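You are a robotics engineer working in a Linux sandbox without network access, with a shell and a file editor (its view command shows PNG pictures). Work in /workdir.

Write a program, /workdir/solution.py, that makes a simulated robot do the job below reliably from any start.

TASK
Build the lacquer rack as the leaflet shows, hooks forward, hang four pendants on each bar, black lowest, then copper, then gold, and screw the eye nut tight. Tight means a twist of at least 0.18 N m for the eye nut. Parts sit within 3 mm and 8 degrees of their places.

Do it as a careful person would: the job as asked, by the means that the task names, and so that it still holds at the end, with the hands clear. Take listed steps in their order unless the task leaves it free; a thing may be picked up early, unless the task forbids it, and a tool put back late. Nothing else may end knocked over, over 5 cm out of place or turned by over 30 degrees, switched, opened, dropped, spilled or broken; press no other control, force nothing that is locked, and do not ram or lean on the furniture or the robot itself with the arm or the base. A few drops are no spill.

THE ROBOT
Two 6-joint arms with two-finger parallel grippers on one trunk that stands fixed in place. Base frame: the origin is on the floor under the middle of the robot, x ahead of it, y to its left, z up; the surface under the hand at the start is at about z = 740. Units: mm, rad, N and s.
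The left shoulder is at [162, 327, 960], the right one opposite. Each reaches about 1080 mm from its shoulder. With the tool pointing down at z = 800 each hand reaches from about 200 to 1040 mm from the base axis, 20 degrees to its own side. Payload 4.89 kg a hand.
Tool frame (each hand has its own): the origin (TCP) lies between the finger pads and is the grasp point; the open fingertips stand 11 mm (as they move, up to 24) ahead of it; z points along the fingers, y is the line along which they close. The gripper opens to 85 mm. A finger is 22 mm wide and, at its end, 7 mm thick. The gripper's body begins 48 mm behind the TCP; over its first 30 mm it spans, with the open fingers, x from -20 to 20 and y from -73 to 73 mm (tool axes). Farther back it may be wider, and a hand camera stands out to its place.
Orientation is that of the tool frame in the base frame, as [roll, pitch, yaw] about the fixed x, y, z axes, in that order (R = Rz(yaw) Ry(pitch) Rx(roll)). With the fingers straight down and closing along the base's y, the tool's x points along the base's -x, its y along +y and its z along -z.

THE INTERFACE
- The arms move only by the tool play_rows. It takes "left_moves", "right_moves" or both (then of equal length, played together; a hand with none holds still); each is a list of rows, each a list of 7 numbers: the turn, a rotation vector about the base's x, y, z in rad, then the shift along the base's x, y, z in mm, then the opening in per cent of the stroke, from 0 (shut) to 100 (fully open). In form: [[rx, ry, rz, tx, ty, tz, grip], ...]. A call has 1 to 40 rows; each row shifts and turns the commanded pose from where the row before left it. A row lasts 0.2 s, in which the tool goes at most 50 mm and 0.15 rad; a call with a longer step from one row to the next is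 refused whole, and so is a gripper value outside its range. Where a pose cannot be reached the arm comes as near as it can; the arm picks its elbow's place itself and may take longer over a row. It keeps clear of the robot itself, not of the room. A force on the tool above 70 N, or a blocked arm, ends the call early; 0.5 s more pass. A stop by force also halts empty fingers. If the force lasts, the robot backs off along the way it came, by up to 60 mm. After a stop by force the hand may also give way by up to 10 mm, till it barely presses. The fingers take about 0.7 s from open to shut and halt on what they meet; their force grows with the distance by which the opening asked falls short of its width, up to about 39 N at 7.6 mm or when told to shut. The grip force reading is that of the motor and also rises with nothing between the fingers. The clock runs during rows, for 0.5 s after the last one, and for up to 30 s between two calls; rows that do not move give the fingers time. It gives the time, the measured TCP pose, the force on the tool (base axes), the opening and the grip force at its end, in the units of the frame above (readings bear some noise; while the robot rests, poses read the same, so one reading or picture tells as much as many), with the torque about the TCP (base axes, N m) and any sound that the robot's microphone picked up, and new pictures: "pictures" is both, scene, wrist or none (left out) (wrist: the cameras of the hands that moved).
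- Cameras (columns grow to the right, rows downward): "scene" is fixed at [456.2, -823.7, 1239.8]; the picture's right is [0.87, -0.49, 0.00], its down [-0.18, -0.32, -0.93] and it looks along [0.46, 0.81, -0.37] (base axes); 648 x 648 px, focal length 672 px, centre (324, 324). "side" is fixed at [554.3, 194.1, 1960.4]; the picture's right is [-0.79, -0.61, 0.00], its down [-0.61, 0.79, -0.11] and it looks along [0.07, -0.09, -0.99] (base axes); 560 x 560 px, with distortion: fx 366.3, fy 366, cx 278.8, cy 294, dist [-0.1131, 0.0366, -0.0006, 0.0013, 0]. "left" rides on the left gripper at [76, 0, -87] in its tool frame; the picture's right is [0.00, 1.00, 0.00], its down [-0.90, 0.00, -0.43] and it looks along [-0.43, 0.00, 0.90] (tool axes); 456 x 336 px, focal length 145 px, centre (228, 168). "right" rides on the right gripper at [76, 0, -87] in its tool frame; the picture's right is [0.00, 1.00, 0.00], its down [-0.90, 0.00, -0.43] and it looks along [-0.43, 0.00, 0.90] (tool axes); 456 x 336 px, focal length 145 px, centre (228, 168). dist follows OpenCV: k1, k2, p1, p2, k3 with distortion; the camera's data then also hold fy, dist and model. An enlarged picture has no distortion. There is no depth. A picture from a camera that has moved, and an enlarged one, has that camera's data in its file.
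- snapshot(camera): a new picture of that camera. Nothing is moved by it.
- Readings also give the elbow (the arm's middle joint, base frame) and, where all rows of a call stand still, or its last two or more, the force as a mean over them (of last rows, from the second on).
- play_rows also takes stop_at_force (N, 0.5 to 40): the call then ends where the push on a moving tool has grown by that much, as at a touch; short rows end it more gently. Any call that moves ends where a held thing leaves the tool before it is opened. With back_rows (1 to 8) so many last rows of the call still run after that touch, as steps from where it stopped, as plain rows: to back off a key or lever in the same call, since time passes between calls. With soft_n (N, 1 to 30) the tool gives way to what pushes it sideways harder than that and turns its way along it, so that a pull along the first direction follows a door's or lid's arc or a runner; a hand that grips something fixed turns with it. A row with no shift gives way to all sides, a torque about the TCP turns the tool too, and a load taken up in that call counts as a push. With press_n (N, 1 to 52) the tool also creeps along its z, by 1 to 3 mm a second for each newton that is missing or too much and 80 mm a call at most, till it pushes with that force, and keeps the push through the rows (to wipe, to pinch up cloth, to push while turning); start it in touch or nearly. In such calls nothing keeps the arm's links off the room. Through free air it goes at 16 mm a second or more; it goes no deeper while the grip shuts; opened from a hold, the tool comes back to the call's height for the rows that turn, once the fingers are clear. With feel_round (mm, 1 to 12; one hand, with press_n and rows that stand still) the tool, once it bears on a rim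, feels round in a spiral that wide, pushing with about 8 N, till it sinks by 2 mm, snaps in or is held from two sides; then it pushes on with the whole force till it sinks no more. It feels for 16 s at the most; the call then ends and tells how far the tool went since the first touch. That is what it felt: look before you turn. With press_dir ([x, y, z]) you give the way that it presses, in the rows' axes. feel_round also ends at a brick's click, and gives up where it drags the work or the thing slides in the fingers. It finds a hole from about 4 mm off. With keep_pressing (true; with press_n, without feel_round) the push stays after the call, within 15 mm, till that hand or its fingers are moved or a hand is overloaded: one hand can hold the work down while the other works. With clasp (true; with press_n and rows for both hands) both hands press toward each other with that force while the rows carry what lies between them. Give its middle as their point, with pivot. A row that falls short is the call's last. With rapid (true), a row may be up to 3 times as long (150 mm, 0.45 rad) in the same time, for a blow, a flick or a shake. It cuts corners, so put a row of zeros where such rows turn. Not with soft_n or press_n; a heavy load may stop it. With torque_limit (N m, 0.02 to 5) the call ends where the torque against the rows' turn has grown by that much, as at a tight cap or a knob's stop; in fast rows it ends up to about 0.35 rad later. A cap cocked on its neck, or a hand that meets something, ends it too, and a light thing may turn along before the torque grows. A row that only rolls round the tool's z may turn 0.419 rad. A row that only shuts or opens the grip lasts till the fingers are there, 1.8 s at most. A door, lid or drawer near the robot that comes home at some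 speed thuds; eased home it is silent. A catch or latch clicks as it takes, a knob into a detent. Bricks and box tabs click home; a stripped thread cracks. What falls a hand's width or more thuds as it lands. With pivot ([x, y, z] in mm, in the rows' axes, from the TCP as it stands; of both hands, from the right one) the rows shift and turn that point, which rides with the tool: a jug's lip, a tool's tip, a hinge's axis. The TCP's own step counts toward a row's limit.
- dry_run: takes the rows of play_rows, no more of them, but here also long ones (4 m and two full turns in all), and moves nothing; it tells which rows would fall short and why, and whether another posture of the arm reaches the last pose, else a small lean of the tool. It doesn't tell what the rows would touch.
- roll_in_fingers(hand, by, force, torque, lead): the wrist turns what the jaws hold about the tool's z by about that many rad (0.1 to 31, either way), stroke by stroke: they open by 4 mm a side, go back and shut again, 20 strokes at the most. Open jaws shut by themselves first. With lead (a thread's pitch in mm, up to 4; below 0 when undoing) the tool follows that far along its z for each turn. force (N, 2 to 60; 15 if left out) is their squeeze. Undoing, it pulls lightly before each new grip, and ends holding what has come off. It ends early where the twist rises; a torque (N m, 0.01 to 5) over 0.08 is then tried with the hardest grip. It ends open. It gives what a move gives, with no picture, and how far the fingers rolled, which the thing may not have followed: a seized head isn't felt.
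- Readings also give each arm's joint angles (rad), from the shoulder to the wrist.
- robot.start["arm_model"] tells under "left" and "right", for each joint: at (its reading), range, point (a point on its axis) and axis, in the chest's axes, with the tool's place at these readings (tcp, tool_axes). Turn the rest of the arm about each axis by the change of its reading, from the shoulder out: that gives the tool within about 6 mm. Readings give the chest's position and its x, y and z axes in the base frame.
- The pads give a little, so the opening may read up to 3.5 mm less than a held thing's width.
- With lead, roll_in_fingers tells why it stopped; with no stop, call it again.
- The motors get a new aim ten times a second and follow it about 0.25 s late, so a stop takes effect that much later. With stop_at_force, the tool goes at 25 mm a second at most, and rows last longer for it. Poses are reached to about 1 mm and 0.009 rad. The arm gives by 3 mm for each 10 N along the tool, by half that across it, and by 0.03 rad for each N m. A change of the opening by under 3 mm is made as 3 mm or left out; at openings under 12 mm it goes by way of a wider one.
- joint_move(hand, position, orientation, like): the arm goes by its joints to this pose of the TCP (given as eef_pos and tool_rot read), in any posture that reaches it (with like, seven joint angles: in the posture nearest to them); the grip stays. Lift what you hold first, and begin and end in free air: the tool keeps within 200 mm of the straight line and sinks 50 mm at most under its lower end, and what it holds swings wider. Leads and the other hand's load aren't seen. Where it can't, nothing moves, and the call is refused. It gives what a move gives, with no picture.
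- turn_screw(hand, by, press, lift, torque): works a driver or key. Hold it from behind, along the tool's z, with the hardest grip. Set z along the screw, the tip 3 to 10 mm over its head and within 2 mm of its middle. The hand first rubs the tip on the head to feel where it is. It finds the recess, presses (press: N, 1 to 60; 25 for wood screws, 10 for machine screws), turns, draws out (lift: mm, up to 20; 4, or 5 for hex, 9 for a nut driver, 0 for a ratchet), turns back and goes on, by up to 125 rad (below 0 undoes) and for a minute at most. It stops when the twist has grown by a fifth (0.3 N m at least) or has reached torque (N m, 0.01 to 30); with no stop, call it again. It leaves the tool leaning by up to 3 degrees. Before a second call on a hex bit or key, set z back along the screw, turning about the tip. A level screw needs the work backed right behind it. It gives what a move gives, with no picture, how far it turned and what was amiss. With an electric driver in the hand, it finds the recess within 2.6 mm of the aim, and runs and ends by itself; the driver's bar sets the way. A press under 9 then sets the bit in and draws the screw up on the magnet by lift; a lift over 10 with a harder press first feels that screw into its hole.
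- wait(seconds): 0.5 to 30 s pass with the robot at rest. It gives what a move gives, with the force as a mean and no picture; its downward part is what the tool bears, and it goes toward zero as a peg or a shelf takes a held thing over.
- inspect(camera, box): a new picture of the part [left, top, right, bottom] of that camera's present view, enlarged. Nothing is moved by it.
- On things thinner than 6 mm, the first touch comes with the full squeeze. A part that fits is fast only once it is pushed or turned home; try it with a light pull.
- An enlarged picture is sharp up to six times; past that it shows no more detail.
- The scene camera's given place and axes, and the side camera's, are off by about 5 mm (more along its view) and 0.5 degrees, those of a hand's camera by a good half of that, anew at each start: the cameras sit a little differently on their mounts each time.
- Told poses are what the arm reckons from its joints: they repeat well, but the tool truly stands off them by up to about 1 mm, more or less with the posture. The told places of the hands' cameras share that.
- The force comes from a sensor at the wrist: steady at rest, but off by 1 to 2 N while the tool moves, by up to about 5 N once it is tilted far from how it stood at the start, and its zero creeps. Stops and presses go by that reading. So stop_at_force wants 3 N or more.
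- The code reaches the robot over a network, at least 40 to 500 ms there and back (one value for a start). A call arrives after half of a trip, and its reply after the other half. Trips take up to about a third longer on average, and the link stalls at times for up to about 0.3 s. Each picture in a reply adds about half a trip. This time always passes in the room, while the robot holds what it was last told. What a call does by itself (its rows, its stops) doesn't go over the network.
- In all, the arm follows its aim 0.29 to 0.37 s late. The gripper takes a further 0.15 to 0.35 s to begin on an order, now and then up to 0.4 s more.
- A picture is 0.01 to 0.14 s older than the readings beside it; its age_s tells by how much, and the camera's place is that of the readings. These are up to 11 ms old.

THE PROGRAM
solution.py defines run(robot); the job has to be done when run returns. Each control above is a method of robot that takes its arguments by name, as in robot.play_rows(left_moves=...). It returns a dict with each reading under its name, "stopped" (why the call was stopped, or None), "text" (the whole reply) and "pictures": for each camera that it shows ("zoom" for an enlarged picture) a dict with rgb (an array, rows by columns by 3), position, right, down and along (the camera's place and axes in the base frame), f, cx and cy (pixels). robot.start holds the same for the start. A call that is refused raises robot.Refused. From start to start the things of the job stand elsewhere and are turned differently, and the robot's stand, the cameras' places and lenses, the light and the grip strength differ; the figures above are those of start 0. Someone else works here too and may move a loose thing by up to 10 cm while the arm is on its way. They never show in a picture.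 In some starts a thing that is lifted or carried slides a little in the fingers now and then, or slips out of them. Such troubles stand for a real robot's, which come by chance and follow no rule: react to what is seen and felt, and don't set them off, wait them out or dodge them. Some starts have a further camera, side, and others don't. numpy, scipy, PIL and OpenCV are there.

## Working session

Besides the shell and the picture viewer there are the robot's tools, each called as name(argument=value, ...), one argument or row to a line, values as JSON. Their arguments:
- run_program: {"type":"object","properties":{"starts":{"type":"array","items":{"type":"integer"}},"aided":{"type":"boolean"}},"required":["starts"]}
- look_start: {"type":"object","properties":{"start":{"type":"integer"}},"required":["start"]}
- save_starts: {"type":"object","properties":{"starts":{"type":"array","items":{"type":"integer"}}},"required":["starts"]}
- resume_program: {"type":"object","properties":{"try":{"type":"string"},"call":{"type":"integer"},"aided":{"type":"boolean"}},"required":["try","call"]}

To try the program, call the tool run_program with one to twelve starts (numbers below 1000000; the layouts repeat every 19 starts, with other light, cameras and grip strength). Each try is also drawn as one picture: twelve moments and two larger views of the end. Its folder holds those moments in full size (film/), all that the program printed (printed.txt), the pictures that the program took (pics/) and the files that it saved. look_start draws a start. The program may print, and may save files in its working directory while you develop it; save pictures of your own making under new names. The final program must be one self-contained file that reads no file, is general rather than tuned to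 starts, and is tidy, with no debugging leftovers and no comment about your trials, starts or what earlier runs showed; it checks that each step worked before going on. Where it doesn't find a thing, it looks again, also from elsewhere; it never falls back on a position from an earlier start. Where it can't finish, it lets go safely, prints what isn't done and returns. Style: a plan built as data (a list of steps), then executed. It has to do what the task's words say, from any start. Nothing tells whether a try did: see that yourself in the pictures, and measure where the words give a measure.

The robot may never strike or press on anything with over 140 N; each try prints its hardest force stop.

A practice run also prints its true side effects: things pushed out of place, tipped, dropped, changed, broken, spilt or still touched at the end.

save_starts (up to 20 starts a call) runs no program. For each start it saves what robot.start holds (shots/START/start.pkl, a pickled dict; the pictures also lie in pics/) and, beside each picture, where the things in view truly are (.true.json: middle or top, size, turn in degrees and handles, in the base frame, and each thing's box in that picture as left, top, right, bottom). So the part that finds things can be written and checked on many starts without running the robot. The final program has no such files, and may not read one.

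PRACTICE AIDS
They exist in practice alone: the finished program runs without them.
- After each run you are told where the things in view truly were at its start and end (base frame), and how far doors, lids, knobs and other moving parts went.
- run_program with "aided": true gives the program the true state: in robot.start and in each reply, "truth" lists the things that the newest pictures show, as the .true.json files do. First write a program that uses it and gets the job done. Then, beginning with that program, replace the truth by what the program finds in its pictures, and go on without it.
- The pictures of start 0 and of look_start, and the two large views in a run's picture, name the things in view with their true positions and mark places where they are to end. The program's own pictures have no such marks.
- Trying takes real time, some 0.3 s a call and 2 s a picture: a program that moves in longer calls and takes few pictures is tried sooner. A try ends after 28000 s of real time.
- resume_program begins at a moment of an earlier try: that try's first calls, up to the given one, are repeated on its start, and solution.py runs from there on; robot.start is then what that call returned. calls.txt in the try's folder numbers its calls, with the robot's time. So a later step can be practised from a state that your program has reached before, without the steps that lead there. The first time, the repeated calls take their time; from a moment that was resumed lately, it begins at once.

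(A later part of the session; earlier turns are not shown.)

run_program(
  starts=[4,5,6,7,8,9,10,11,12,13,14,15],
  aided=true,
)

```text
start 4: the program ran to its end; ended at 20 s after 20 calls; force stops 0; side effects: none; picture: runs/012_start4/film.png
truly, at the start (base frame, mm): rack foot middle [784.0, 26.0, 859.0], turned -95.0 degrees; spacer sleeve middle [800.0, 311.0, 767.0], turned 162.0 degrees; hook bar middle [587.0, 8.0, 748.0], turned -137.0 degrees; black fan pendant middle [705.0, 235.0, 770.0], turned -90.0 degrees; black fan pendant middle [741.0, -175.0, 770.0], turned -90.0 degrees; black fan pendant middle [813.0, 235.0, 770.0], turned -90.0 degrees; black fan pendant middle [849.0, -175.0, 770.0], turned -90.0 degrees; spacer sleeve middle [677.0, 313.0, 767.0], turned -154.0 degrees; hook bar middle [891.0, 46.0, 748.0], turned 94.0 degrees; copper fan pendant middle [705.0, -175.0, 770.0], turned -90.0 degrees; copper fan pendant middle [777.0, 235.0, 770.0], turned -90.0 degrees; copper fan pendant middle [813.0, -175.0, 770.0], turned -90.0 degrees; copper fan pendant middle [885.0, 235.0, 770.0], turned -90.0 degrees; spacer sleeve middle [838.0, -233.0, 767.0], turned -2.0 degrees; hook bar middle [967.0, 43.0, 748.0], turned -89.0 degrees; gold fan pendant middle [741.0, 235.0, 770.0], turned -90.0 degrees
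truly, at the end (base frame, mm): rack foot middle [784.0, 26.0, 859.0], turned -95.0 degrees; spacer sleeve middle [800.0, 311.0, 767.0], turned 162.0 degrees; hook bar middle [587.0, 8.0, 748.0], turned -137.0 degrees; black fan pendant middle [705.0, 235.0, 770.0], turned -90.0 degrees; black fan pendant middle [741.0, -175.0, 770.0], turned -90.0 degrees; black fan pendant middle [813.0, 235.0, 770.0], turned -90.0 degrees; black fan pendant middle [849.0, -175.0, 770.0], turned -90.0 degrees; spacer sleeve middle [677.0, 313.0, 767.0], turned -154.0 degrees; hook bar middle [891.0, 46.0, 748.0], turned 94.0 degrees; copper fan pendant middle [705.0, -175.0, 770.0], turned -90.0 degrees; copper fan pendant middle [777.0, 235.0, 770.0], turned -90.0 degrees; copper fan pendant middle [813.0, -175.0, 770.0], turned -90.0 degrees; copper fan pendant middle [885.0, 235.0, 770.0], turned -90.0 degrees; spacer sleeve middle [838.0, -233.0, 767.0], turned -2.0 degrees; hook bar middle [967.0, 43.0, 748.0], turned -89.0 degrees; gold fan pendant middle [741.0, 235.0, 770.0], turned -90.0 degrees
[20 calls, wall 29 s, cpu 1 s, began 13:25:26]

start 5: the program ran to its end; ended at 28 s after 20 calls; force stops 0; side effects: none; picture: runs/012_start5/film.png
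truly, at the start (base frame, mm): rack foot middle [755.0, 30.0, 859.0], turned -90.0 degrees; spacer sleeve middle [760.0, 154.0, 767.0], turned -113.0 degrees; hook bar middle [563.0, 74.0, 748.0], turned -54.0 degrees; black fan pendant middle [655.0, 235.0, 770.0], turned -90.0 degrees; black fan pendant middle [691.0, -175.0, 770.0], turned -90.0 degrees; black fan pendant middle [763.0, 235.0, 770.0], turned -90.0 degrees; black fan pendant middle [799.0, -175.0, 770.0], turned -90.0 degrees; spacer sleeve middle [794.0, 331.0, 767.0], turned -136.0 degrees; hook bar middle [861.0, 30.0, 748.0], turned -90.0 degrees; copper fan pendant middle [655.0, -175.0, 770.0], turned -90.0 degrees; copper fan pendant middle [727.0, 235.0, 770.0], turned -90.0 degrees; copper fan pendant middle [763.0, -175.0, 770.0], turned -90.0 degrees; copper fan pendant middle [835.0, 235.0, 770.0], turned -90.0 degrees; spacer sleeve middle [699.0, -103.0, 767.0], turned 139.0 degrees; hook bar middle [924.0, 30.0, 748.0], turned -90.0 degrees; gold fan pendant middle [691.0, 235.0, 770.0], turned -90.0 degrees
truly, at the end (base frame, mm): rack foot middle [755.0, 30.0, 859.0], turned -90.0 degrees; spacer sleeve middle [760.0, 154.0, 767.0], turned -113.0 degrees; hook bar middle [563.0, 74.0, 748.0], turned -54.0 degrees; black fan pendant middle [655.0, 235.0, 770.0], turned -90.0 degrees; black fan pendant middle [691.0, -175.0, 770.0], turned -90.0 degrees; black fan pendant middle [763.0, 235.0, 770.0], turned -90.0 degrees; black fan pendant middle [799.0, -175.0, 770.0], turned -90.0 degrees; spacer sleeve middle [794.0, 331.0, 767.0], turned -136.0 degrees; hook bar middle [861.0, 30.0, 748.0], turned -90.0 degrees; copper fan pendant middle [655.0, -175.0, 770.0], turned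 -90.0 degrees; copper fan pendant middle [727.0, 235.0, 770.0], turned -90.0 degrees; copper fan pendant middle [763.0, -175.0, 770.0], turned -90.0 degrees; copper fan pendant middle [835.0, 235.0, 770.0], turned -90.0 degrees; spacer sleeve middle [699.0, -103.0, 767.0], turned 139.0 degrees; hook bar middle [924.0, 30.0, 748.0], turned -90.0 degrees; gold fan pendant middle [691.0, 235.0, 770.0], turned -90.0 degrees
[20 calls, wall 35 s, cpu 1 s, began 13:25:26]

start 6: the program ran to its end; ended at 18 s after 20 calls; force stops 0; side effects: none; picture: runs/012_start6/film.png
truly, at the start (base frame, mm): rack foot middle [786.0, 146.0, 859.0], turned 66.0 degrees; spacer sleeve middle [828.0, 429.0, 767.0], turned -118.0 degrees; hook bar middle [621.0, 96.0, 748.0], turned -100.0 degrees; black fan pendant middle [705.0, 285.0, 770.0], turned -90.0 degrees; black fan pendant middle [741.0, -125.0, 770.0], turned -90.0 degrees; black fan pendant middle [813.0, 285.0, 770.0], turned -90.0 degrees; black fan pendant middle [849.0, -125.0, 770.0], turned -90.0 degrees; spacer sleeve middle [661.0, 347.0, 767.0], turned 22.0 degrees; hook bar middle [911.0, 76.0, 748.0], turned -88.0 degrees; copper fan pendant middle [705.0, -125.0, 770.0], turned -90.0 degrees; copper fan pendant middle [777.0, 285.0, 770.0], turned -90.0 degrees; copper fan pendant middle [813.0, -125.0, 770.0], turned -90.0 degrees; copper fan pendant middle [885.0, 285.0, 770.0], turned -90.0 degrees; spacer sleeve middle [1020.0, -185.0, 767.0], turned 138.0 degrees; hook bar middle [974.0, 80.0, 748.0], turned -90.0 degrees; gold fan pendant middle [741.0, 285.0, 770.0], turned -90.0 degrees
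truly, at the end (base frame, mm): rack foot middle [786.0, 146.0, 859.0], turned 66.0 degrees; spacer sleeve middle [828.0, 429.0, 767.0], turned -118.0 degrees; hook bar middle [621.0, 96.0, 748.0], turned -100.0 degrees; black fan pendant middle [705.0, 285.0, 770.0], turned -90.0 degrees; black fan pendant middle [741.0, -125.0, 770.0], turned -90.0 degrees; black fan pendant middle [813.0, 285.0, 770.0], turned -90.0 degrees; black fan pendant middle [849.0, -125.0, 770.0], turned -90.0 degrees; spacer sleeve middle [661.0, 347.0, 767.0], turned 22.0 degrees; hook bar middle [911.0, 76.0, 748.0], turned -88.0 degrees; copper fan pendant middle [705.0, -125.0, 770.0], turned -90.0 degrees; copper fan pendant middle [777.0, 285.0, 770.0], turned -90.0 degrees; copper fan pendant middle [813.0, -125.0, 770.0], turned -90.0 degrees; copper fan pendant middle [885.0, 285.0, 770.0], turned -90.0 degrees; spacer sleeve middle [1020.0, -185.0, 767.0], turned 138.0 degrees; hook bar middle [974.0, 80.0, 748.0], turned -90.0 degrees; gold fan pendant middle [741.0, 285.0, 770.0], turned -90.0 degrees
[20 calls, wall 26 s, cpu 1 s, began 13:26:07]

start 7: the program ran to its end; ended at 20 s after 20 calls; force stops 0; side effects: none; picture: runs/012_start7/film.png
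truly, at the start (base frame, mm): rack foot middle [660.0, -83.0, 859.0], turned -89.0 degrees; spacer sleeve middle [563.0, 48.0, 767.0], turned -118.0 degrees; hook bar middle [491.0, -136.0, 748.0], turned 91.0 degrees; black fan pendant middle [555.0, 135.0, 770.0], turned -90.0 degrees; black fan pendant middle [591.0, -275.0, 770.0], turned -90.0 degrees; black fan pendant middle [663.0, 135.0, 770.0], turned -90.0 degrees; black fan pendant middle [699.0, -275.0, 770.0], turned -90.0 degrees; spacer sleeve middle [649.0, 63.0, 767.0], turned 55.0 degrees; hook bar middle [761.0, -70.0, 748.0], turned -90.0 degrees; copper fan pendant middle [555.0, -275.0, 770.0], turned -90.0 degrees; copper fan pendant middle [627.0, 135.0, 770.0], turned -90.0 degrees; copper fan pendant middle [663.0, -275.0, 770.0], turned -90.0 degrees; copper fan pendant middle [735.0, 135.0, 770.0], turned -90.0 degrees; spacer sleeve middle [673.0, -211.0, 767.0], turned -41.0 degrees; hook bar middle [824.0, -70.0, 748.0], turned -90.0 degrees; gold fan pendant middle [591.0, 135.0, 770.0], turned -90.0 degrees
truly, at the end (base frame, mm): rack foot middle [660.0, -83.0, 859.0], turned -89.0 degrees; spacer sleeve middle [563.0, 48.0, 767.0], turned -118.0 degrees; hook bar middle [491.0, -136.0, 748.0], turned 91.0 degrees; black fan pendant middle [555.0, 135.0, 770.0], turned -90.0 degrees; black fan pendant middle [591.0, -275.0, 770.0], turned -90.0 degrees; black fan pendant middle [663.0, 135.0, 770.0], turned -90.0 degrees; black fan pendant middle [699.0, -275.0, 770.0], turned -90.0 degrees; spacer sleeve middle [649.0, 63.0, 767.0], turned 55.0 degrees; hook bar middle [761.0, -70.0, 748.0], turned -90.0 degrees; copper fan pendant middle [555.0, -275.0, 770.0], turned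 -90.0 degrees; copper fan pendant middle [627.0, 135.0, 770.0], turned -90.0 degrees; copper fan pendant middle [663.0, -275.0, 770.0], turned -90.0 degrees; copper fan pendant middle [735.0, 135.0, 770.0], turned -90.0 degrees; spacer sleeve middle [673.0, -211.0, 767.0], turned -41.0 degrees; hook bar middle [824.0, -70.0, 748.0], turned -90.0 degrees; gold fan pendant middle [591.0, 135.0, 770.0], turned -90.0 degrees
[20 calls, wall 28 s, cpu 1 s, began 13:25:26]

start 8: the program ran to its end; ended at 18 s after 20 calls; force stops 0; side effects: none; picture: runs/012_start8/film.png
truly, at the start (base frame, mm): rack foot middle [622.0, -49.0, 859.0], turned -73.0 degrees; spacer sleeve middle [819.0, 199.0, 767.0], turned -90.0 degrees; hook bar middle [417.0, 0.0, 748.0], turned -87.0 degrees; black fan pendant middle [555.0, 185.0, 770.0], turned -90.0 degrees; black fan pendant middle [591.0, -225.0, 770.0], turned -90.0 degrees; black fan pendant middle [663.0, 185.0, 770.0], turned -90.0 degrees; black fan pendant middle [699.0, -225.0, 770.0], turned -90.0 degrees; spacer sleeve middle [676.0, 90.0, 767.0], turned -113.0 degrees; hook bar middle [783.0, -4.0, 748.0], turned -93.0 degrees; copper fan pendant middle [555.0, -225.0, 770.0], turned -90.0 degrees; copper fan pendant middle [627.0, 185.0, 770.0], turned -90.0 degrees; copper fan pendant middle [663.0, -225.0, 770.0], turned -90.0 degrees; copper fan pendant middle [735.0, 185.0, 770.0], turned -90.0 degrees; spacer sleeve middle [808.0, -268.0, 767.0], turned -150.0 degrees; hook bar middle [709.0, 311.0, 748.0], turned -163.0 degrees; gold fan pendant middle [591.0, 185.0, 770.0], turned -90.0 degrees
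truly, at the end (base frame, mm): rack foot middle [622.0, -49.0, 859.0], turned -73.0 degrees; spacer sleeve middle [819.0, 199.0, 767.0], turned -90.0 degrees; hook bar middle [417.0, 0.0, 748.0], turned -87.0 degrees; black fan pendant middle [555.0, 185.0, 770.0], turned -90.0 degrees; black fan pendant middle [591.0, -225.0, 770.0], turned -90.0 degrees; black fan pendant middle [663.0, 185.0, 770.0], turned -90.0 degrees; black fan pendant middle [699.0, -225.0, 770.0], turned -90.0 degrees; spacer sleeve middle [676.0, 90.0, 767.0], turned -113.0 degrees; hook bar middle [783.0, -4.0, 748.0], turned -93.0 degrees; copper fan pendant middle [555.0, -225.0, 770.0], turned -90.0 degrees; copper fan pendant middle [627.0, 185.0, 770.0], turned -90.0 degrees; copper fan pendant middle [663.0, -225.0, 770.0], turned -90.0 degrees; copper fan pendant middle [735.0, 185.0, 770.0], turned -90.0 degrees; spacer sleeve middle [808.0, -268.0, 767.0], turned -150.0 degrees; hook bar middle [709.0, 311.0, 748.0], turned -163.0 degrees; gold fan pendant middle [591.0, 185.0, 770.0], turned -90.0 degrees
[20 calls, wall 26 s, cpu 1 s, began 13:26:05]

start 9: the program ran to its end; ended at 19 s after 20 calls; force stops 0; side effects: none; picture: runs/012_start9/film.png
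truly, at the start (base frame, mm): rack foot middle [724.0, -50.0, 859.0], turned 161.0 degrees; spacer sleeve middle [843.0, 206.0, 767.0], turned 28.0 degrees; hook bar middle [508.0, -57.0, 748.0], turned -104.0 degrees; black fan pendant middle [655.0, 135.0, 770.0], turned -90.0 degrees; black fan pendant middle [691.0, -275.0, 770.0], turned -90.0 degrees; black fan pendant middle [763.0, 135.0, 770.0], turned -90.0 degrees; black fan pendant middle [799.0, -275.0, 770.0], turned -90.0 degrees; spacer sleeve middle [624.0, 209.0, 767.0], turned 173.0 degrees; hook bar middle [861.0, -70.0, 748.0], turned -90.0 degrees; copper fan pendant middle [655.0, -275.0, 770.0], turned -90.0 degrees; copper fan pendant middle [727.0, 135.0, 770.0], turned -90.0 degrees; copper fan pendant middle [763.0, -275.0, 770.0], turned -90.0 degrees; copper fan pendant middle [835.0, 135.0, 770.0], turned -90.0 degrees; spacer sleeve middle [952.0, -326.0, 767.0], turned 153.0 degrees; hook bar middle [924.0, -70.0, 748.0], turned -90.0 degrees; gold fan pendant middle [691.0, 135.0, 770.0], turned -90.0 degrees
truly, at the end (base frame, mm): rack foot middle [724.0, -50.0, 859.0], turned 161.0 degrees; spacer sleeve middle [843.0, 206.0, 767.0], turned 28.0 degrees; hook bar middle [508.0, -57.0, 748.0], turned -104.0 degrees; black fan pendant middle [655.0, 135.0, 770.0], turned -90.0 degrees; black fan pendant middle [691.0, -275.0, 770.0], turned -90.0 degrees; black fan pendant middle [763.0, 135.0, 770.0], turned -90.0 degrees; black fan pendant middle [799.0, -275.0, 770.0], turned -90.0 degrees; spacer sleeve middle [624.0, 209.0, 767.0], turned 173.0 degrees; hook bar middle [861.0, -70.0, 748.0], turned -90.0 degrees; copper fan pendant middle [655.0, -275.0, 770.0],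 turned -90.0 degrees; copper fan pendant middle [727.0, 135.0, 770.0], turned -90.0 degrees; copper fan pendant middle [763.0, -275.0, 770.0], turned -90.0 degrees; copper fan pendant middle [835.0, 135.0, 770.0], turned -90.0 degrees; spacer sleeve middle [952.0, -326.0, 767.0], turned 153.0 degrees; hook bar middle [924.0, -70.0, 748.0], turned -90.0 degrees; gold fan pendant middle [691.0, 135.0, 770.0], turned -90.0 degrees
[20 calls, wall 28 s, cpu 1 s, began 13:25:45]

start 10: the program ran to its end; ended at 19 s after 20 calls; force stops 0; side effects: none; picture: runs/012_start10/film.png
truly, at the start (base frame, mm): rack foot middle [805.0, -120.0, 859.0], turned -90.0 degrees; spacer sleeve middle [713.0, 174.0, 767.0], turned -174.0 degrees; hook bar middle [560.0, -125.0, 748.0], turned -52.0 degrees; black fan pendant middle [705.0, 85.0, 770.0], turned -90.0 degrees; black fan pendant middle [741.0, -325.0, 770.0], turned -90.0 degrees; black fan pendant middle [813.0, 85.0, 770.0], turned -90.0 degrees; black fan pendant middle [849.0, -325.0, 770.0], turned -90.0 degrees; spacer sleeve middle [703.0, 3.0, 767.0], turned -19.0 degrees; hook bar middle [911.0, -120.0, 748.0], turned -90.0 degrees; copper fan pendant middle [705.0, -325.0, 770.0], turned -90.0 degrees; copper fan pendant middle [777.0, 85.0, 770.0], turned -90.0 degrees; copper fan pendant middle [813.0, -325.0, 770.0], turned -90.0 degrees; copper fan pendant middle [885.0, 85.0, 770.0], turned -90.0 degrees; spacer sleeve middle [828.0, -234.0, 767.0], turned -164.0 degrees; hook bar middle [974.0, -120.0, 748.0], turned -90.0 degrees; gold fan pendant middle [741.0, 85.0, 770.0], turned -90.0 degrees
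truly, at the end (base frame, mm): rack foot middle [805.0, -120.0, 859.0], turned -90.0 degrees; spacer sleeve middle [713.0, 174.0, 767.0], turned -174.0 degrees; hook bar middle [560.0, -125.0, 748.0], turned -52.0 degrees; black fan pendant middle [705.0, 85.0, 770.0], turned -90.0 degrees; black fan pendant middle [741.0, -325.0, 770.0], turned -90.0 degrees; black fan pendant middle [813.0, 85.0, 770.0], turned -90.0 degrees; black fan pendant middle [849.0, -325.0, 770.0], turned -90.0 degrees; spacer sleeve middle [703.0, 3.0, 767.0], turned -19.0 degrees; hook bar middle [911.0, -120.0, 748.0], turned -90.0 degrees; copper fan pendant middle [705.0, -325.0, 770.0], turned -90.0 degrees; copper fan pendant middle [777.0, 85.0, 770.0], turned -90.0 degrees; copper fan pendant middle [813.0, -325.0, 770.0], turned -90.0 degrees; copper fan pendant middle [885.0, 85.0, 770.0], turned -90.0 degrees; spacer sleeve middle [828.0, -234.0, 767.0], turned -164.0 degrees; hook bar middle [974.0, -120.0, 748.0], turned -90.0 degrees; gold fan pendant middle [741.0, 85.0, 770.0], turned -90.0 degrees
[20 calls, wall 29 s, cpu 1 s, began 13:25:45]

start 11: the program ran to its end; ended at 21 s after 20 calls; force stops 0; side effects: none; picture: runs/012_start11/film.png
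truly, at the start (base frame, mm): rack foot middle [753.0, -57.0, 859.0], turned -86.0 degrees; spacer sleeve middle [989.0, 272.0, 767.0], turned 148.0 degrees; hook bar middle [569.0, -95.0, 748.0], turned -119.0 degrees; black fan pendant middle [705.0, 185.0, 770.0], turned -90.0 degrees; black fan pendant middle [741.0, -225.0, 770.0], turned -90.0 degrees; black fan pendant middle [813.0, 185.0, 770.0], turned -90.0 degrees; black fan pendant middle [849.0, -225.0, 770.0], turned -90.0 degrees; spacer sleeve middle [887.0, 248.0, 767.0], turned 104.0 degrees; hook bar middle [880.0, -24.0, 748.0], turned -101.0 degrees; copper fan pendant middle [705.0, -225.0, 770.0], turned -90.0 degrees; copper fan pendant middle [777.0, 185.0, 770.0], turned -90.0 degrees; copper fan pendant middle [813.0, -225.0, 770.0], turned -90.0 degrees; copper fan pendant middle [885.0, 185.0, 770.0], turned -90.0 degrees; spacer sleeve middle [942.0, -282.0, 767.0], turned 11.0 degrees; hook bar middle [970.0, -2.0, 748.0], turned -91.0 degrees; gold fan pendant middle [741.0, 185.0, 770.0], turned -90.0 degrees
truly, at the end (base frame, mm): rack foot middle [753.0, -57.0, 859.0], turned -86.0 degrees; spacer sleeve middle [989.0, 272.0, 767.0], turned 148.0 degrees; hook bar middle [569.0, -95.0, 748.0], turned -119.0 degrees; black fan pendant middle [705.0, 185.0, 770.0], turned -90.0 degrees; black fan pendant middle [741.0, -225.0, 770.0], turned -90.0 degrees; black fan pendant middle [813.0, 185.0, 770.0], turned -90.0 degrees; black fan pendant middle [849.0, -225.0, 770.0], turned -90.0 degrees; spacer sleeve middle [887.0, 248.0, 767.0], turned 104.0 degrees; hook bar middle [880.0, -24.0, 748.0], turned -101.0 degrees; copper fan pendant middle [705.0, -225.0, 770.0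], turned -90.0 degrees; copper fan pendant middle [777.0, 185.0, 770.0], turned -90.0 degrees; copper fan pendant middle [813.0, -225.0, 770.0], turned -90.0 degrees; copper fan pendant middle [885.0, 185.0, 770.0], turned -90.0 degrees; spacer sleeve middle [942.0, -282.0, 767.0], turned 11.0 degrees; hook bar middle [970.0, -2.0, 748.0], turned -91.0 degrees; gold fan pendant middle [741.0, 185.0, 770.0], turned -90.0 degrees
[20 calls, wall 30 s, cpu 1 s, began 13:26:05]

start 12: the program ran to its end; ended at 23 s after 20 calls; force stops 0; side effects: none; picture: runs/012_start12/film.png
truly, at the start (base frame, mm): rack foot middle [724.0, 61.0, 859.0], turned 75.0 degrees; spacer sleeve middle [978.0, 286.0, 767.0], turned 135.0 degrees; hook bar middle [551.0, 4.0, 748.0], turned 84.0 degrees; black fan pendant middle [655.0, 235.0, 770.0], turned -90.0 degrees; black fan pendant middle [691.0, -175.0, 770.0], turned -90.0 degrees; black fan pendant middle [763.0, 235.0, 770.0], turned -90.0 degrees; black fan pendant middle [799.0, -175.0, 770.0], turned -90.0 degrees; spacer sleeve middle [911.0, 206.0, 767.0], turned 69.0 degrees; hook bar middle [849.0, 3.0, 748.0], turned -86.0 degrees; copper fan pendant middle [655.0, -175.0, 770.0], turned -90.0 degrees; copper fan pendant middle [727.0, 235.0, 770.0], turned -90.0 degrees; copper fan pendant middle [763.0, -175.0, 770.0], turned -90.0 degrees; copper fan pendant middle [835.0, 235.0, 770.0], turned -90.0 degrees; spacer sleeve middle [713.0, -234.0, 767.0], turned -177.0 degrees; hook bar middle [922.0, 31.0, 748.0], turned -90.0 degrees; gold fan pendant middle [691.0, 235.0, 770.0], turned -90.0 degrees
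truly, at the end (base frame, mm): rack foot middle [724.0, 61.0, 859.0], turned 75.0 degrees; spacer sleeve middle [978.0, 286.0, 767.0], turned 135.0 degrees; hook bar middle [551.0, 4.0, 748.0], turned 84.0 degrees; black fan pendant middle [655.0, 235.0, 770.0], turned -90.0 degrees; black fan pendant middle [691.0, -175.0, 770.0], turned -90.0 degrees; black fan pendant middle [763.0, 235.0, 770.0], turned -90.0 degrees; black fan pendant middle [799.0, -175.0, 770.0], turned -90.0 degrees; spacer sleeve middle [911.0, 206.0, 767.0], turned 69.0 degrees; hook bar middle [849.0, 3.0, 748.0], turned -86.0 degrees; copper fan pendant middle [655.0, -175.0, 770.0], turned -90.0 degrees; copper fan pendant middle [727.0, 235.0, 770.0], turned -90.0 degrees; copper fan pendant middle [763.0, -175.0, 770.0], turned -90.0 degrees; copper fan pendant middle [835.0, 235.0, 770.0], turned -90.0 degrees; spacer sleeve middle [713.0, -234.0, 767.0], turned -177.0 degrees; hook bar middle [922.0, 31.0, 748.0], turned -90.0 degrees; gold fan pendant middle [691.0, 235.0, 770.0], turned -90.0 degrees
[20 calls, wall 32 s, cpu 1 s, began 13:25:44]

start 13: the program ran to its end; ended at 16 s after 20 calls; force stops 0; side effects: none; picture: runs/012_start13/film.png
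truly, at the start (base frame, mm): rack foot middle [774.0, -104.0, 859.0], turned -87.0 degrees; spacer sleeve middle [612.0, 48.0, 767.0], turned -153.0 degrees; hook bar middle [560.0, -189.0, 748.0], turned -61.0 degrees; black fan pendant middle [705.0, 85.0, 770.0], turned -90.0 degrees; black fan pendant middle [741.0, -325.0, 770.0], turned -90.0 degrees; black fan pendant middle [813.0, 85.0, 770.0], turned -90.0 degrees; black fan pendant middle [849.0, -325.0, 770.0], turned -90.0 degrees; spacer sleeve middle [733.0, 185.0, 767.0], turned -139.0 degrees; hook bar middle [884.0, -140.0, 748.0], turned -95.0 degrees; copper fan pendant middle [705.0, -325.0, 770.0], turned -90.0 degrees; copper fan pendant middle [777.0, 85.0, 770.0], turned -90.0 degrees; copper fan pendant middle [813.0, -325.0, 770.0], turned -90.0 degrees; copper fan pendant middle [885.0, 85.0, 770.0], turned -90.0 degrees; spacer sleeve middle [810.0, -243.0, 767.0], turned -20.0 degrees; hook bar middle [965.0, -136.0, 748.0], turned -89.0 degrees; gold fan pendant middle [741.0, 85.0, 770.0], turned -90.0 degrees
truly, at the end (base frame, mm): rack foot middle [774.0, -104.0, 859.0], turned -87.0 degrees; spacer sleeve middle [612.0, 48.0, 767.0], turned -153.0 degrees; hook bar middle [560.0, -189.0, 748.0], turned -61.0 degrees; black fan pendant middle [705.0, 85.0, 770.0], turned -90.0 degrees; black fan pendant middle [741.0, -325.0, 770.0], turned -90.0 degrees; black fan pendant middle [813.0, 85.0, 770.0], turned -90.0 degrees; black fan pendant middle [849.0, -325.0, 770.0], turned -90.0 degrees; spacer sleeve middle [733.0, 185.0, 767.0], turned -139.0 degrees; hook bar middle [884.0, -140.0, 748.0], turned -95.0 degrees; copper fan pendant middle [705.0, -325.0, 770.0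], turned -90.0 degrees; copper fan pendant middle [777.0, 85.0, 770.0], turned -90.0 degrees; copper fan pendant middle [813.0, -325.0, 770.0], turned -90.0 degrees; copper fan pendant middle [885.0, 85.0, 770.0], turned -90.0 degrees; spacer sleeve middle [810.0, -243.0, 767.0], turned -20.0 degrees; hook bar middle [965.0, -136.0, 748.0], turned -89.0 degrees; gold fan pendant middle [741.0, 85.0, 770.0], turned -90.0 degrees
[20 calls, wall 23 s, cpu 1 s, began 13:25:26]

start 14: the program ran to its end; ended at 19 s after 20 calls; force stops 0; side effects: none; picture: runs/012_start14/film.png
truly, at the start (base frame, mm): rack foot middle [835.0, 36.0, 859.0], turned -74.0 degrees; spacer sleeve middle [947.0, 365.0, 767.0], turned -69.0 degrees; hook bar middle [701.0, 13.0, 748.0], turned -98.0 degrees; black fan pendant middle [755.0, 185.0, 770.0], turned -90.0 degrees; black fan pendant middle [791.0, -225.0, 770.0], turned -90.0 degrees; black fan pendant middle [863.0, 185.0, 770.0], turned -90.0 degrees; black fan pendant middle [899.0, -225.0, 770.0], turned -90.0 degrees; spacer sleeve middle [848.0, 253.0, 767.0], turned -75.0 degrees; hook bar middle [954.0, -35.0, 748.0], turned -89.0 degrees; copper fan pendant middle [755.0, -225.0, 770.0], turned -90.0 degrees; copper fan pendant middle [827.0, 185.0, 770.0], turned -90.0 degrees; copper fan pendant middle [863.0, -225.0, 770.0], turned -90.0 degrees; copper fan pendant middle [935.0, 185.0, 770.0], turned -90.0 degrees; spacer sleeve middle [794.0, -130.0, 767.0], turned 76.0 degrees; hook bar middle [1024.0, -20.0, 748.0], turned -90.0 degrees; gold fan pendant middle [791.0, 185.0, 770.0], turned -90.0 degrees
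truly, at the end (base frame, mm): rack foot middle [835.0, 36.0, 859.0], turned -74.0 degrees; spacer sleeve middle [947.0, 365.0, 767.0], turned -69.0 degrees; hook bar middle [701.0, 13.0, 748.0], turned -98.0 degrees; black fan pendant middle [755.0, 185.0, 770.0], turned -90.0 degrees; black fan pendant middle [791.0, -225.0, 770.0], turned -90.0 degrees; black fan pendant middle [863.0, 185.0, 770.0], turned -90.0 degrees; black fan pendant middle [899.0, -225.0, 770.0], turned -90.0 degrees; spacer sleeve middle [848.0, 253.0, 767.0], turned -75.0 degrees; hook bar middle [954.0, -35.0, 748.0], turned -89.0 degrees; copper fan pendant middle [755.0, -225.0, 770.0], turned -90.0 degrees; copper fan pendant middle [827.0, 185.0, 770.0], turned -90.0 degrees; copper fan pendant middle [863.0, -225.0, 770.0], turned -90.0 degrees; copper fan pendant middle [935.0, 185.0, 770.0], turned -90.0 degrees; spacer sleeve middle [794.0, -130.0, 767.0], turned 76.0 degrees; hook bar middle [1024.0, -20.0, 748.0], turned -90.0 degrees; gold fan pendant middle [791.0, 185.0, 770.0], turned -90.0 degrees
[20 calls, wall 27 s, cpu 1 s, began 13:25:44]

start 15: the program ran to its end; ended at 18 s after 20 calls; force stops 0; side effects: none; picture: runs/012_start15/film.png
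truly, at the start (base frame, mm): rack foot middle [721.0, -82.0, 859.0], turned -92.0 degrees; spacer sleeve middle [733.0, 36.0, 767.0], turned -18.0 degrees; hook bar middle [526.0, -107.0, 748.0], turned -129.0 degrees; black fan pendant middle [655.0, 135.0, 770.0], turned -90.0 degrees; black fan pendant middle [691.0, -275.0, 770.0], turned -90.0 degrees; black fan pendant middle [763.0, 135.0, 770.0], turned -90.0 degrees; black fan pendant middle [799.0, -275.0, 770.0], turned -90.0 degrees; spacer sleeve middle [813.0, 221.0, 767.0], turned 101.0 degrees; hook bar middle [828.0, -34.0, 748.0], turned -89.0 degrees; copper fan pendant middle [655.0, -275.0, 770.0], turned -90.0 degrees; copper fan pendant middle [727.0, 135.0, 770.0], turned -90.0 degrees; copper fan pendant middle [763.0, -275.0, 770.0], turned -90.0 degrees; copper fan pendant middle [835.0, 135.0, 770.0], turned -90.0 degrees; spacer sleeve middle [915.0, -223.0, 767.0], turned 175.0 degrees; hook bar middle [891.0, -16.0, 748.0], turned -90.0 degrees; gold fan pendant middle [691.0, 135.0, 770.0], turned -90.0 degrees
truly, at the end (base frame, mm): rack foot middle [721.0, -82.0, 859.0], turned -92.0 degrees; spacer sleeve middle [733.0, 36.0, 767.0], turned -18.0 degrees; hook bar middle [526.0, -107.0, 748.0], turned -129.0 degrees; black fan pendant middle [655.0, 135.0, 770.0], turned -90.0 degrees; black fan pendant middle [691.0, -275.0, 770.0], turned -90.0 degrees; black fan pendant middle [763.0, 135.0, 770.0], turned -90.0 degrees; black fan pendant middle [799.0, -275.0, 770.0], turned -90.0 degrees; spacer sleeve middle [813.0, 221.0, 767.0], turned 101.0 degrees; hook bar middle [828.0, -34.0, 748.0], turned -89.0 degrees; copper fan pendant middle [655.0, -275.0, 770.0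], turned -90.0 degrees; copper fan pendant middle [727.0, 135.0, 770.0], turned -90.0 degrees; copper fan pendant middle [763.0, -275.0, 770.0], turned -90.0 degrees; copper fan pendant middle [835.0, 135.0, 770.0], turned -90.0 degrees; spacer sleeve middle [915.0, -223.0, 767.0], turned 175.0 degrees; hook bar middle [891.0, -16.0, 748.0], turned -90.0 degrees; gold fan pendant middle [691.0, 135.0, 770.0], turned -90.0 degrees
[20 calls, wall 26 s, cpu 1 s, began 13:26:04]
```

run_program(
  starts=[16,17,18],
  aided=true,
)

```text
start 16: the program ran to its end; ended at 27 s after 20 calls; force stops 0; side effects: none; picture: runs/013_start16/film.png
truly, at the start (base frame, mm): rack foot middle [708.0, -14.0, 859.0], turned -95.0 degrees; spacer sleeve middle [612.0, 93.0, 767.0], turned 48.0 degrees; hook bar middle [497.0, -55.0, 748.0], turned 149.0 degrees; black fan pendant middle [605.0, 185.0, 770.0], turned -90.0 degrees; black fan pendant middle [641.0, -225.0, 770.0], turned -90.0 degrees; black fan pendant middle [713.0, 185.0, 770.0], turned -90.0 degrees; black fan pendant middle [749.0, -225.0, 770.0], turned -90.0 degrees; spacer sleeve middle [739.0, 303.0, 767.0], turned 142.0 degrees; hook bar middle [811.0, -20.0, 748.0], turned -90.0 degrees; copper fan pendant middle [605.0, -225.0, 770.0], turned -90.0 degrees; copper fan pendant middle [677.0, 185.0, 770.0], turned -90.0 degrees; copper fan pendant middle [713.0, -225.0, 770.0], turned -90.0 degrees; copper fan pendant middle [785.0, 185.0, 770.0], turned -90.0 degrees; spacer sleeve middle [694.0, -164.0, 767.0], turned -28.0 degrees; hook bar middle [874.0, -20.0, 748.0], turned -90.0 degrees; gold fan pendant middle [641.0, 185.0, 770.0], turned -90.0 degrees
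truly, at the end (base frame, mm): rack foot middle [708.0, -14.0, 859.0], turned -95.0 degrees; spacer sleeve middle [612.0, 93.0, 767.0], turned 48.0 degrees; hook bar middle [497.0, -55.0, 748.0], turned 149.0 degrees; black fan pendant middle [605.0, 185.0, 770.0], turned -90.0 degrees; black fan pendant middle [641.0, -225.0, 770.0], turned -90.0 degrees; black fan pendant middle [713.0, 185.0, 770.0], turned -90.0 degrees; black fan pendant middle [749.0, -225.0, 770.0], turned -90.0 degrees; spacer sleeve middle [739.0, 303.0, 767.0], turned 142.0 degrees; hook bar middle [811.0, -20.0, 748.0], turned -90.0 degrees; copper fan pendant middle [605.0, -225.0, 770.0], turned -90.0 degrees; copper fan pendant middle [677.0, 185.0, 770.0], turned -90.0 degrees; copper fan pendant middle [713.0, -225.0, 770.0], turned -90.0 degrees; copper fan pendant middle [785.0, 185.0, 770.0], turned -90.0 degrees; spacer sleeve middle [694.0, -164.0, 767.0], turned -28.0 degrees; hook bar middle [874.0, -20.0, 748.0], turned -90.0 degrees; gold fan pendant middle [641.0, 185.0, 770.0], turned -90.0 degrees
[20 calls, wall 34 s, cpu 1 s, began 13:27:02]

start 17: the program ran to its end; ended at 17 s after 20 calls; force stops 0; side effects: none; picture: runs/013_start17/film.png
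truly, at the start (base frame, mm): rack foot middle [782.0, 71.0, 859.0], turned -86.0 degrees; spacer sleeve middle [824.0, 214.0, 767.0], turned 116.0 degrees; hook bar middle [613.0, 110.0, 748.0], turned -102.0 degrees; black fan pendant middle [705.0, 285.0, 770.0], turned -90.0 degrees; black fan pendant middle [741.0, -125.0, 770.0], turned -90.0 degrees; black fan pendant middle [813.0, 285.0, 770.0], turned -90.0 degrees; black fan pendant middle [849.0, -125.0, 770.0], turned -90.0 degrees; spacer sleeve middle [655.0, 378.0, 767.0], turned 94.0 degrees; hook bar middle [897.0, 108.0, 748.0], turned -91.0 degrees; copper fan pendant middle [705.0, -125.0, 770.0], turned -90.0 degrees; copper fan pendant middle [777.0, 285.0, 770.0], turned -90.0 degrees; copper fan pendant middle [813.0, -125.0, 770.0], turned -90.0 degrees; copper fan pendant middle [885.0, 285.0, 770.0], turned -90.0 degrees; spacer sleeve middle [963.0, -151.0, 767.0], turned -120.0 degrees; hook bar middle [974.0, 80.0, 748.0], turned -90.0 degrees; gold fan pendant middle [741.0, 285.0, 770.0], turned -90.0 degrees
truly, at the end (base frame, mm): rack foot middle [782.0, 71.0, 859.0], turned -86.0 degrees; spacer sleeve middle [824.0, 214.0, 767.0], turned 116.0 degrees; hook bar middle [613.0, 110.0, 748.0], turned -102.0 degrees; black fan pendant middle [705.0, 285.0, 770.0], turned -90.0 degrees; black fan pendant middle [741.0, -125.0, 770.0], turned -90.0 degrees; black fan pendant middle [813.0, 285.0, 770.0], turned -90.0 degrees; black fan pendant middle [849.0, -125.0, 770.0], turned -90.0 degrees; spacer sleeve middle [655.0, 378.0, 767.0], turned 94.0 degrees; hook bar middle [897.0, 108.0, 748.0], turned -91.0 degrees; copper fan pendant middle [705.0, -125.0, 770.0], turned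 -90.0 degrees; copper fan pendant middle [777.0, 285.0, 770.0], turned -90.0 degrees; copper fan pendant middle [813.0, -125.0, 770.0], turned -90.0 degrees; copper fan pendant middle [885.0, 285.0, 770.0], turned -90.0 degrees; spacer sleeve middle [963.0, -151.0, 767.0], turned -120.0 degrees; hook bar middle [974.0, 80.0, 748.0], turned -90.0 degrees; gold fan pendant middle [741.0, 285.0, 770.0], turned -90.0 degrees
[20 calls, wall 24 s, cpu 1 s, began 13:27:02]

start 18: the program ran to its end; ended at 17 s after 20 calls; force stops 0; side effects: none; picture: runs/013_start18/film.png
truly, at the start (base frame, mm): rack foot middle [733.0, 76.0, 859.0], turned -84.0 degrees; spacer sleeve middle [935.0, 361.0, 767.0], turned 13.0 degrees; hook bar middle [536.0, 45.0, 748.0], turned -105.0 degrees; black fan pendant middle [655.0, 235.0, 770.0], turned -90.0 degrees; black fan pendant middle [691.0, -175.0, 770.0], turned -90.0 degrees; black fan pendant middle [763.0, 235.0, 770.0], turned -90.0 degrees; black fan pendant middle [799.0, -175.0, 770.0], turned -90.0 degrees; spacer sleeve middle [857.0, -43.0, 767.0], turned -143.0 degrees; hook bar middle [728.0, 349.0, 748.0], turned -12.0 degrees; copper fan pendant middle [655.0, -175.0, 770.0], turned -90.0 degrees; copper fan pendant middle [727.0, 235.0, 770.0], turned -90.0 degrees; copper fan pendant middle [763.0, -175.0, 770.0], turned -90.0 degrees; copper fan pendant middle [835.0, 235.0, 770.0], turned -90.0 degrees; spacer sleeve middle [787.0, -82.0, 767.0], turned 132.0 degrees; hook bar middle [924.0, 30.0, 748.0], turned -90.0 degrees; gold fan pendant middle [691.0, 235.0, 770.0], turned -90.0 degrees
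truly, at the end (base frame, mm): rack foot middle [733.0, 76.0, 859.0], turned -84.0 degrees; spacer sleeve middle [935.0, 361.0, 767.0], turned 13.0 degrees; hook bar middle [536.0, 45.0, 748.0], turned -105.0 degrees; black fan pendant middle [655.0, 235.0, 770.0], turned -90.0 degrees; black fan pendant middle [691.0, -175.0, 770.0], turned -90.0 degrees; black fan pendant middle [763.0, 235.0, 770.0], turned -90.0 degrees; black fan pendant middle [799.0, -175.0, 770.0], turned -90.0 degrees; spacer sleeve middle [857.0, -43.0, 767.0], turned -143.0 degrees; hook bar middle [728.0, 349.0, 748.0], turned -12.0 degrees; copper fan pendant middle [655.0, -175.0, 770.0], turned -90.0 degrees; copper fan pendant middle [727.0, 235.0, 770.0], turned -90.0 degrees; copper fan pendant middle [763.0, -175.0, 770.0], turned -90.0 degrees; copper fan pendant middle [835.0, 235.0, 770.0], turned -90.0 degrees; spacer sleeve middle [787.0, -82.0, 767.0], turned 132.0 degrees; hook bar middle [924.0, 30.0, 748.0], turned -90.0 degrees; gold fan pendant middle [691.0, 235.0, 770.0], turned -90.0 degrees
[20 calls, wall 25 s, cpu 1 s, began 13:27:02]
```

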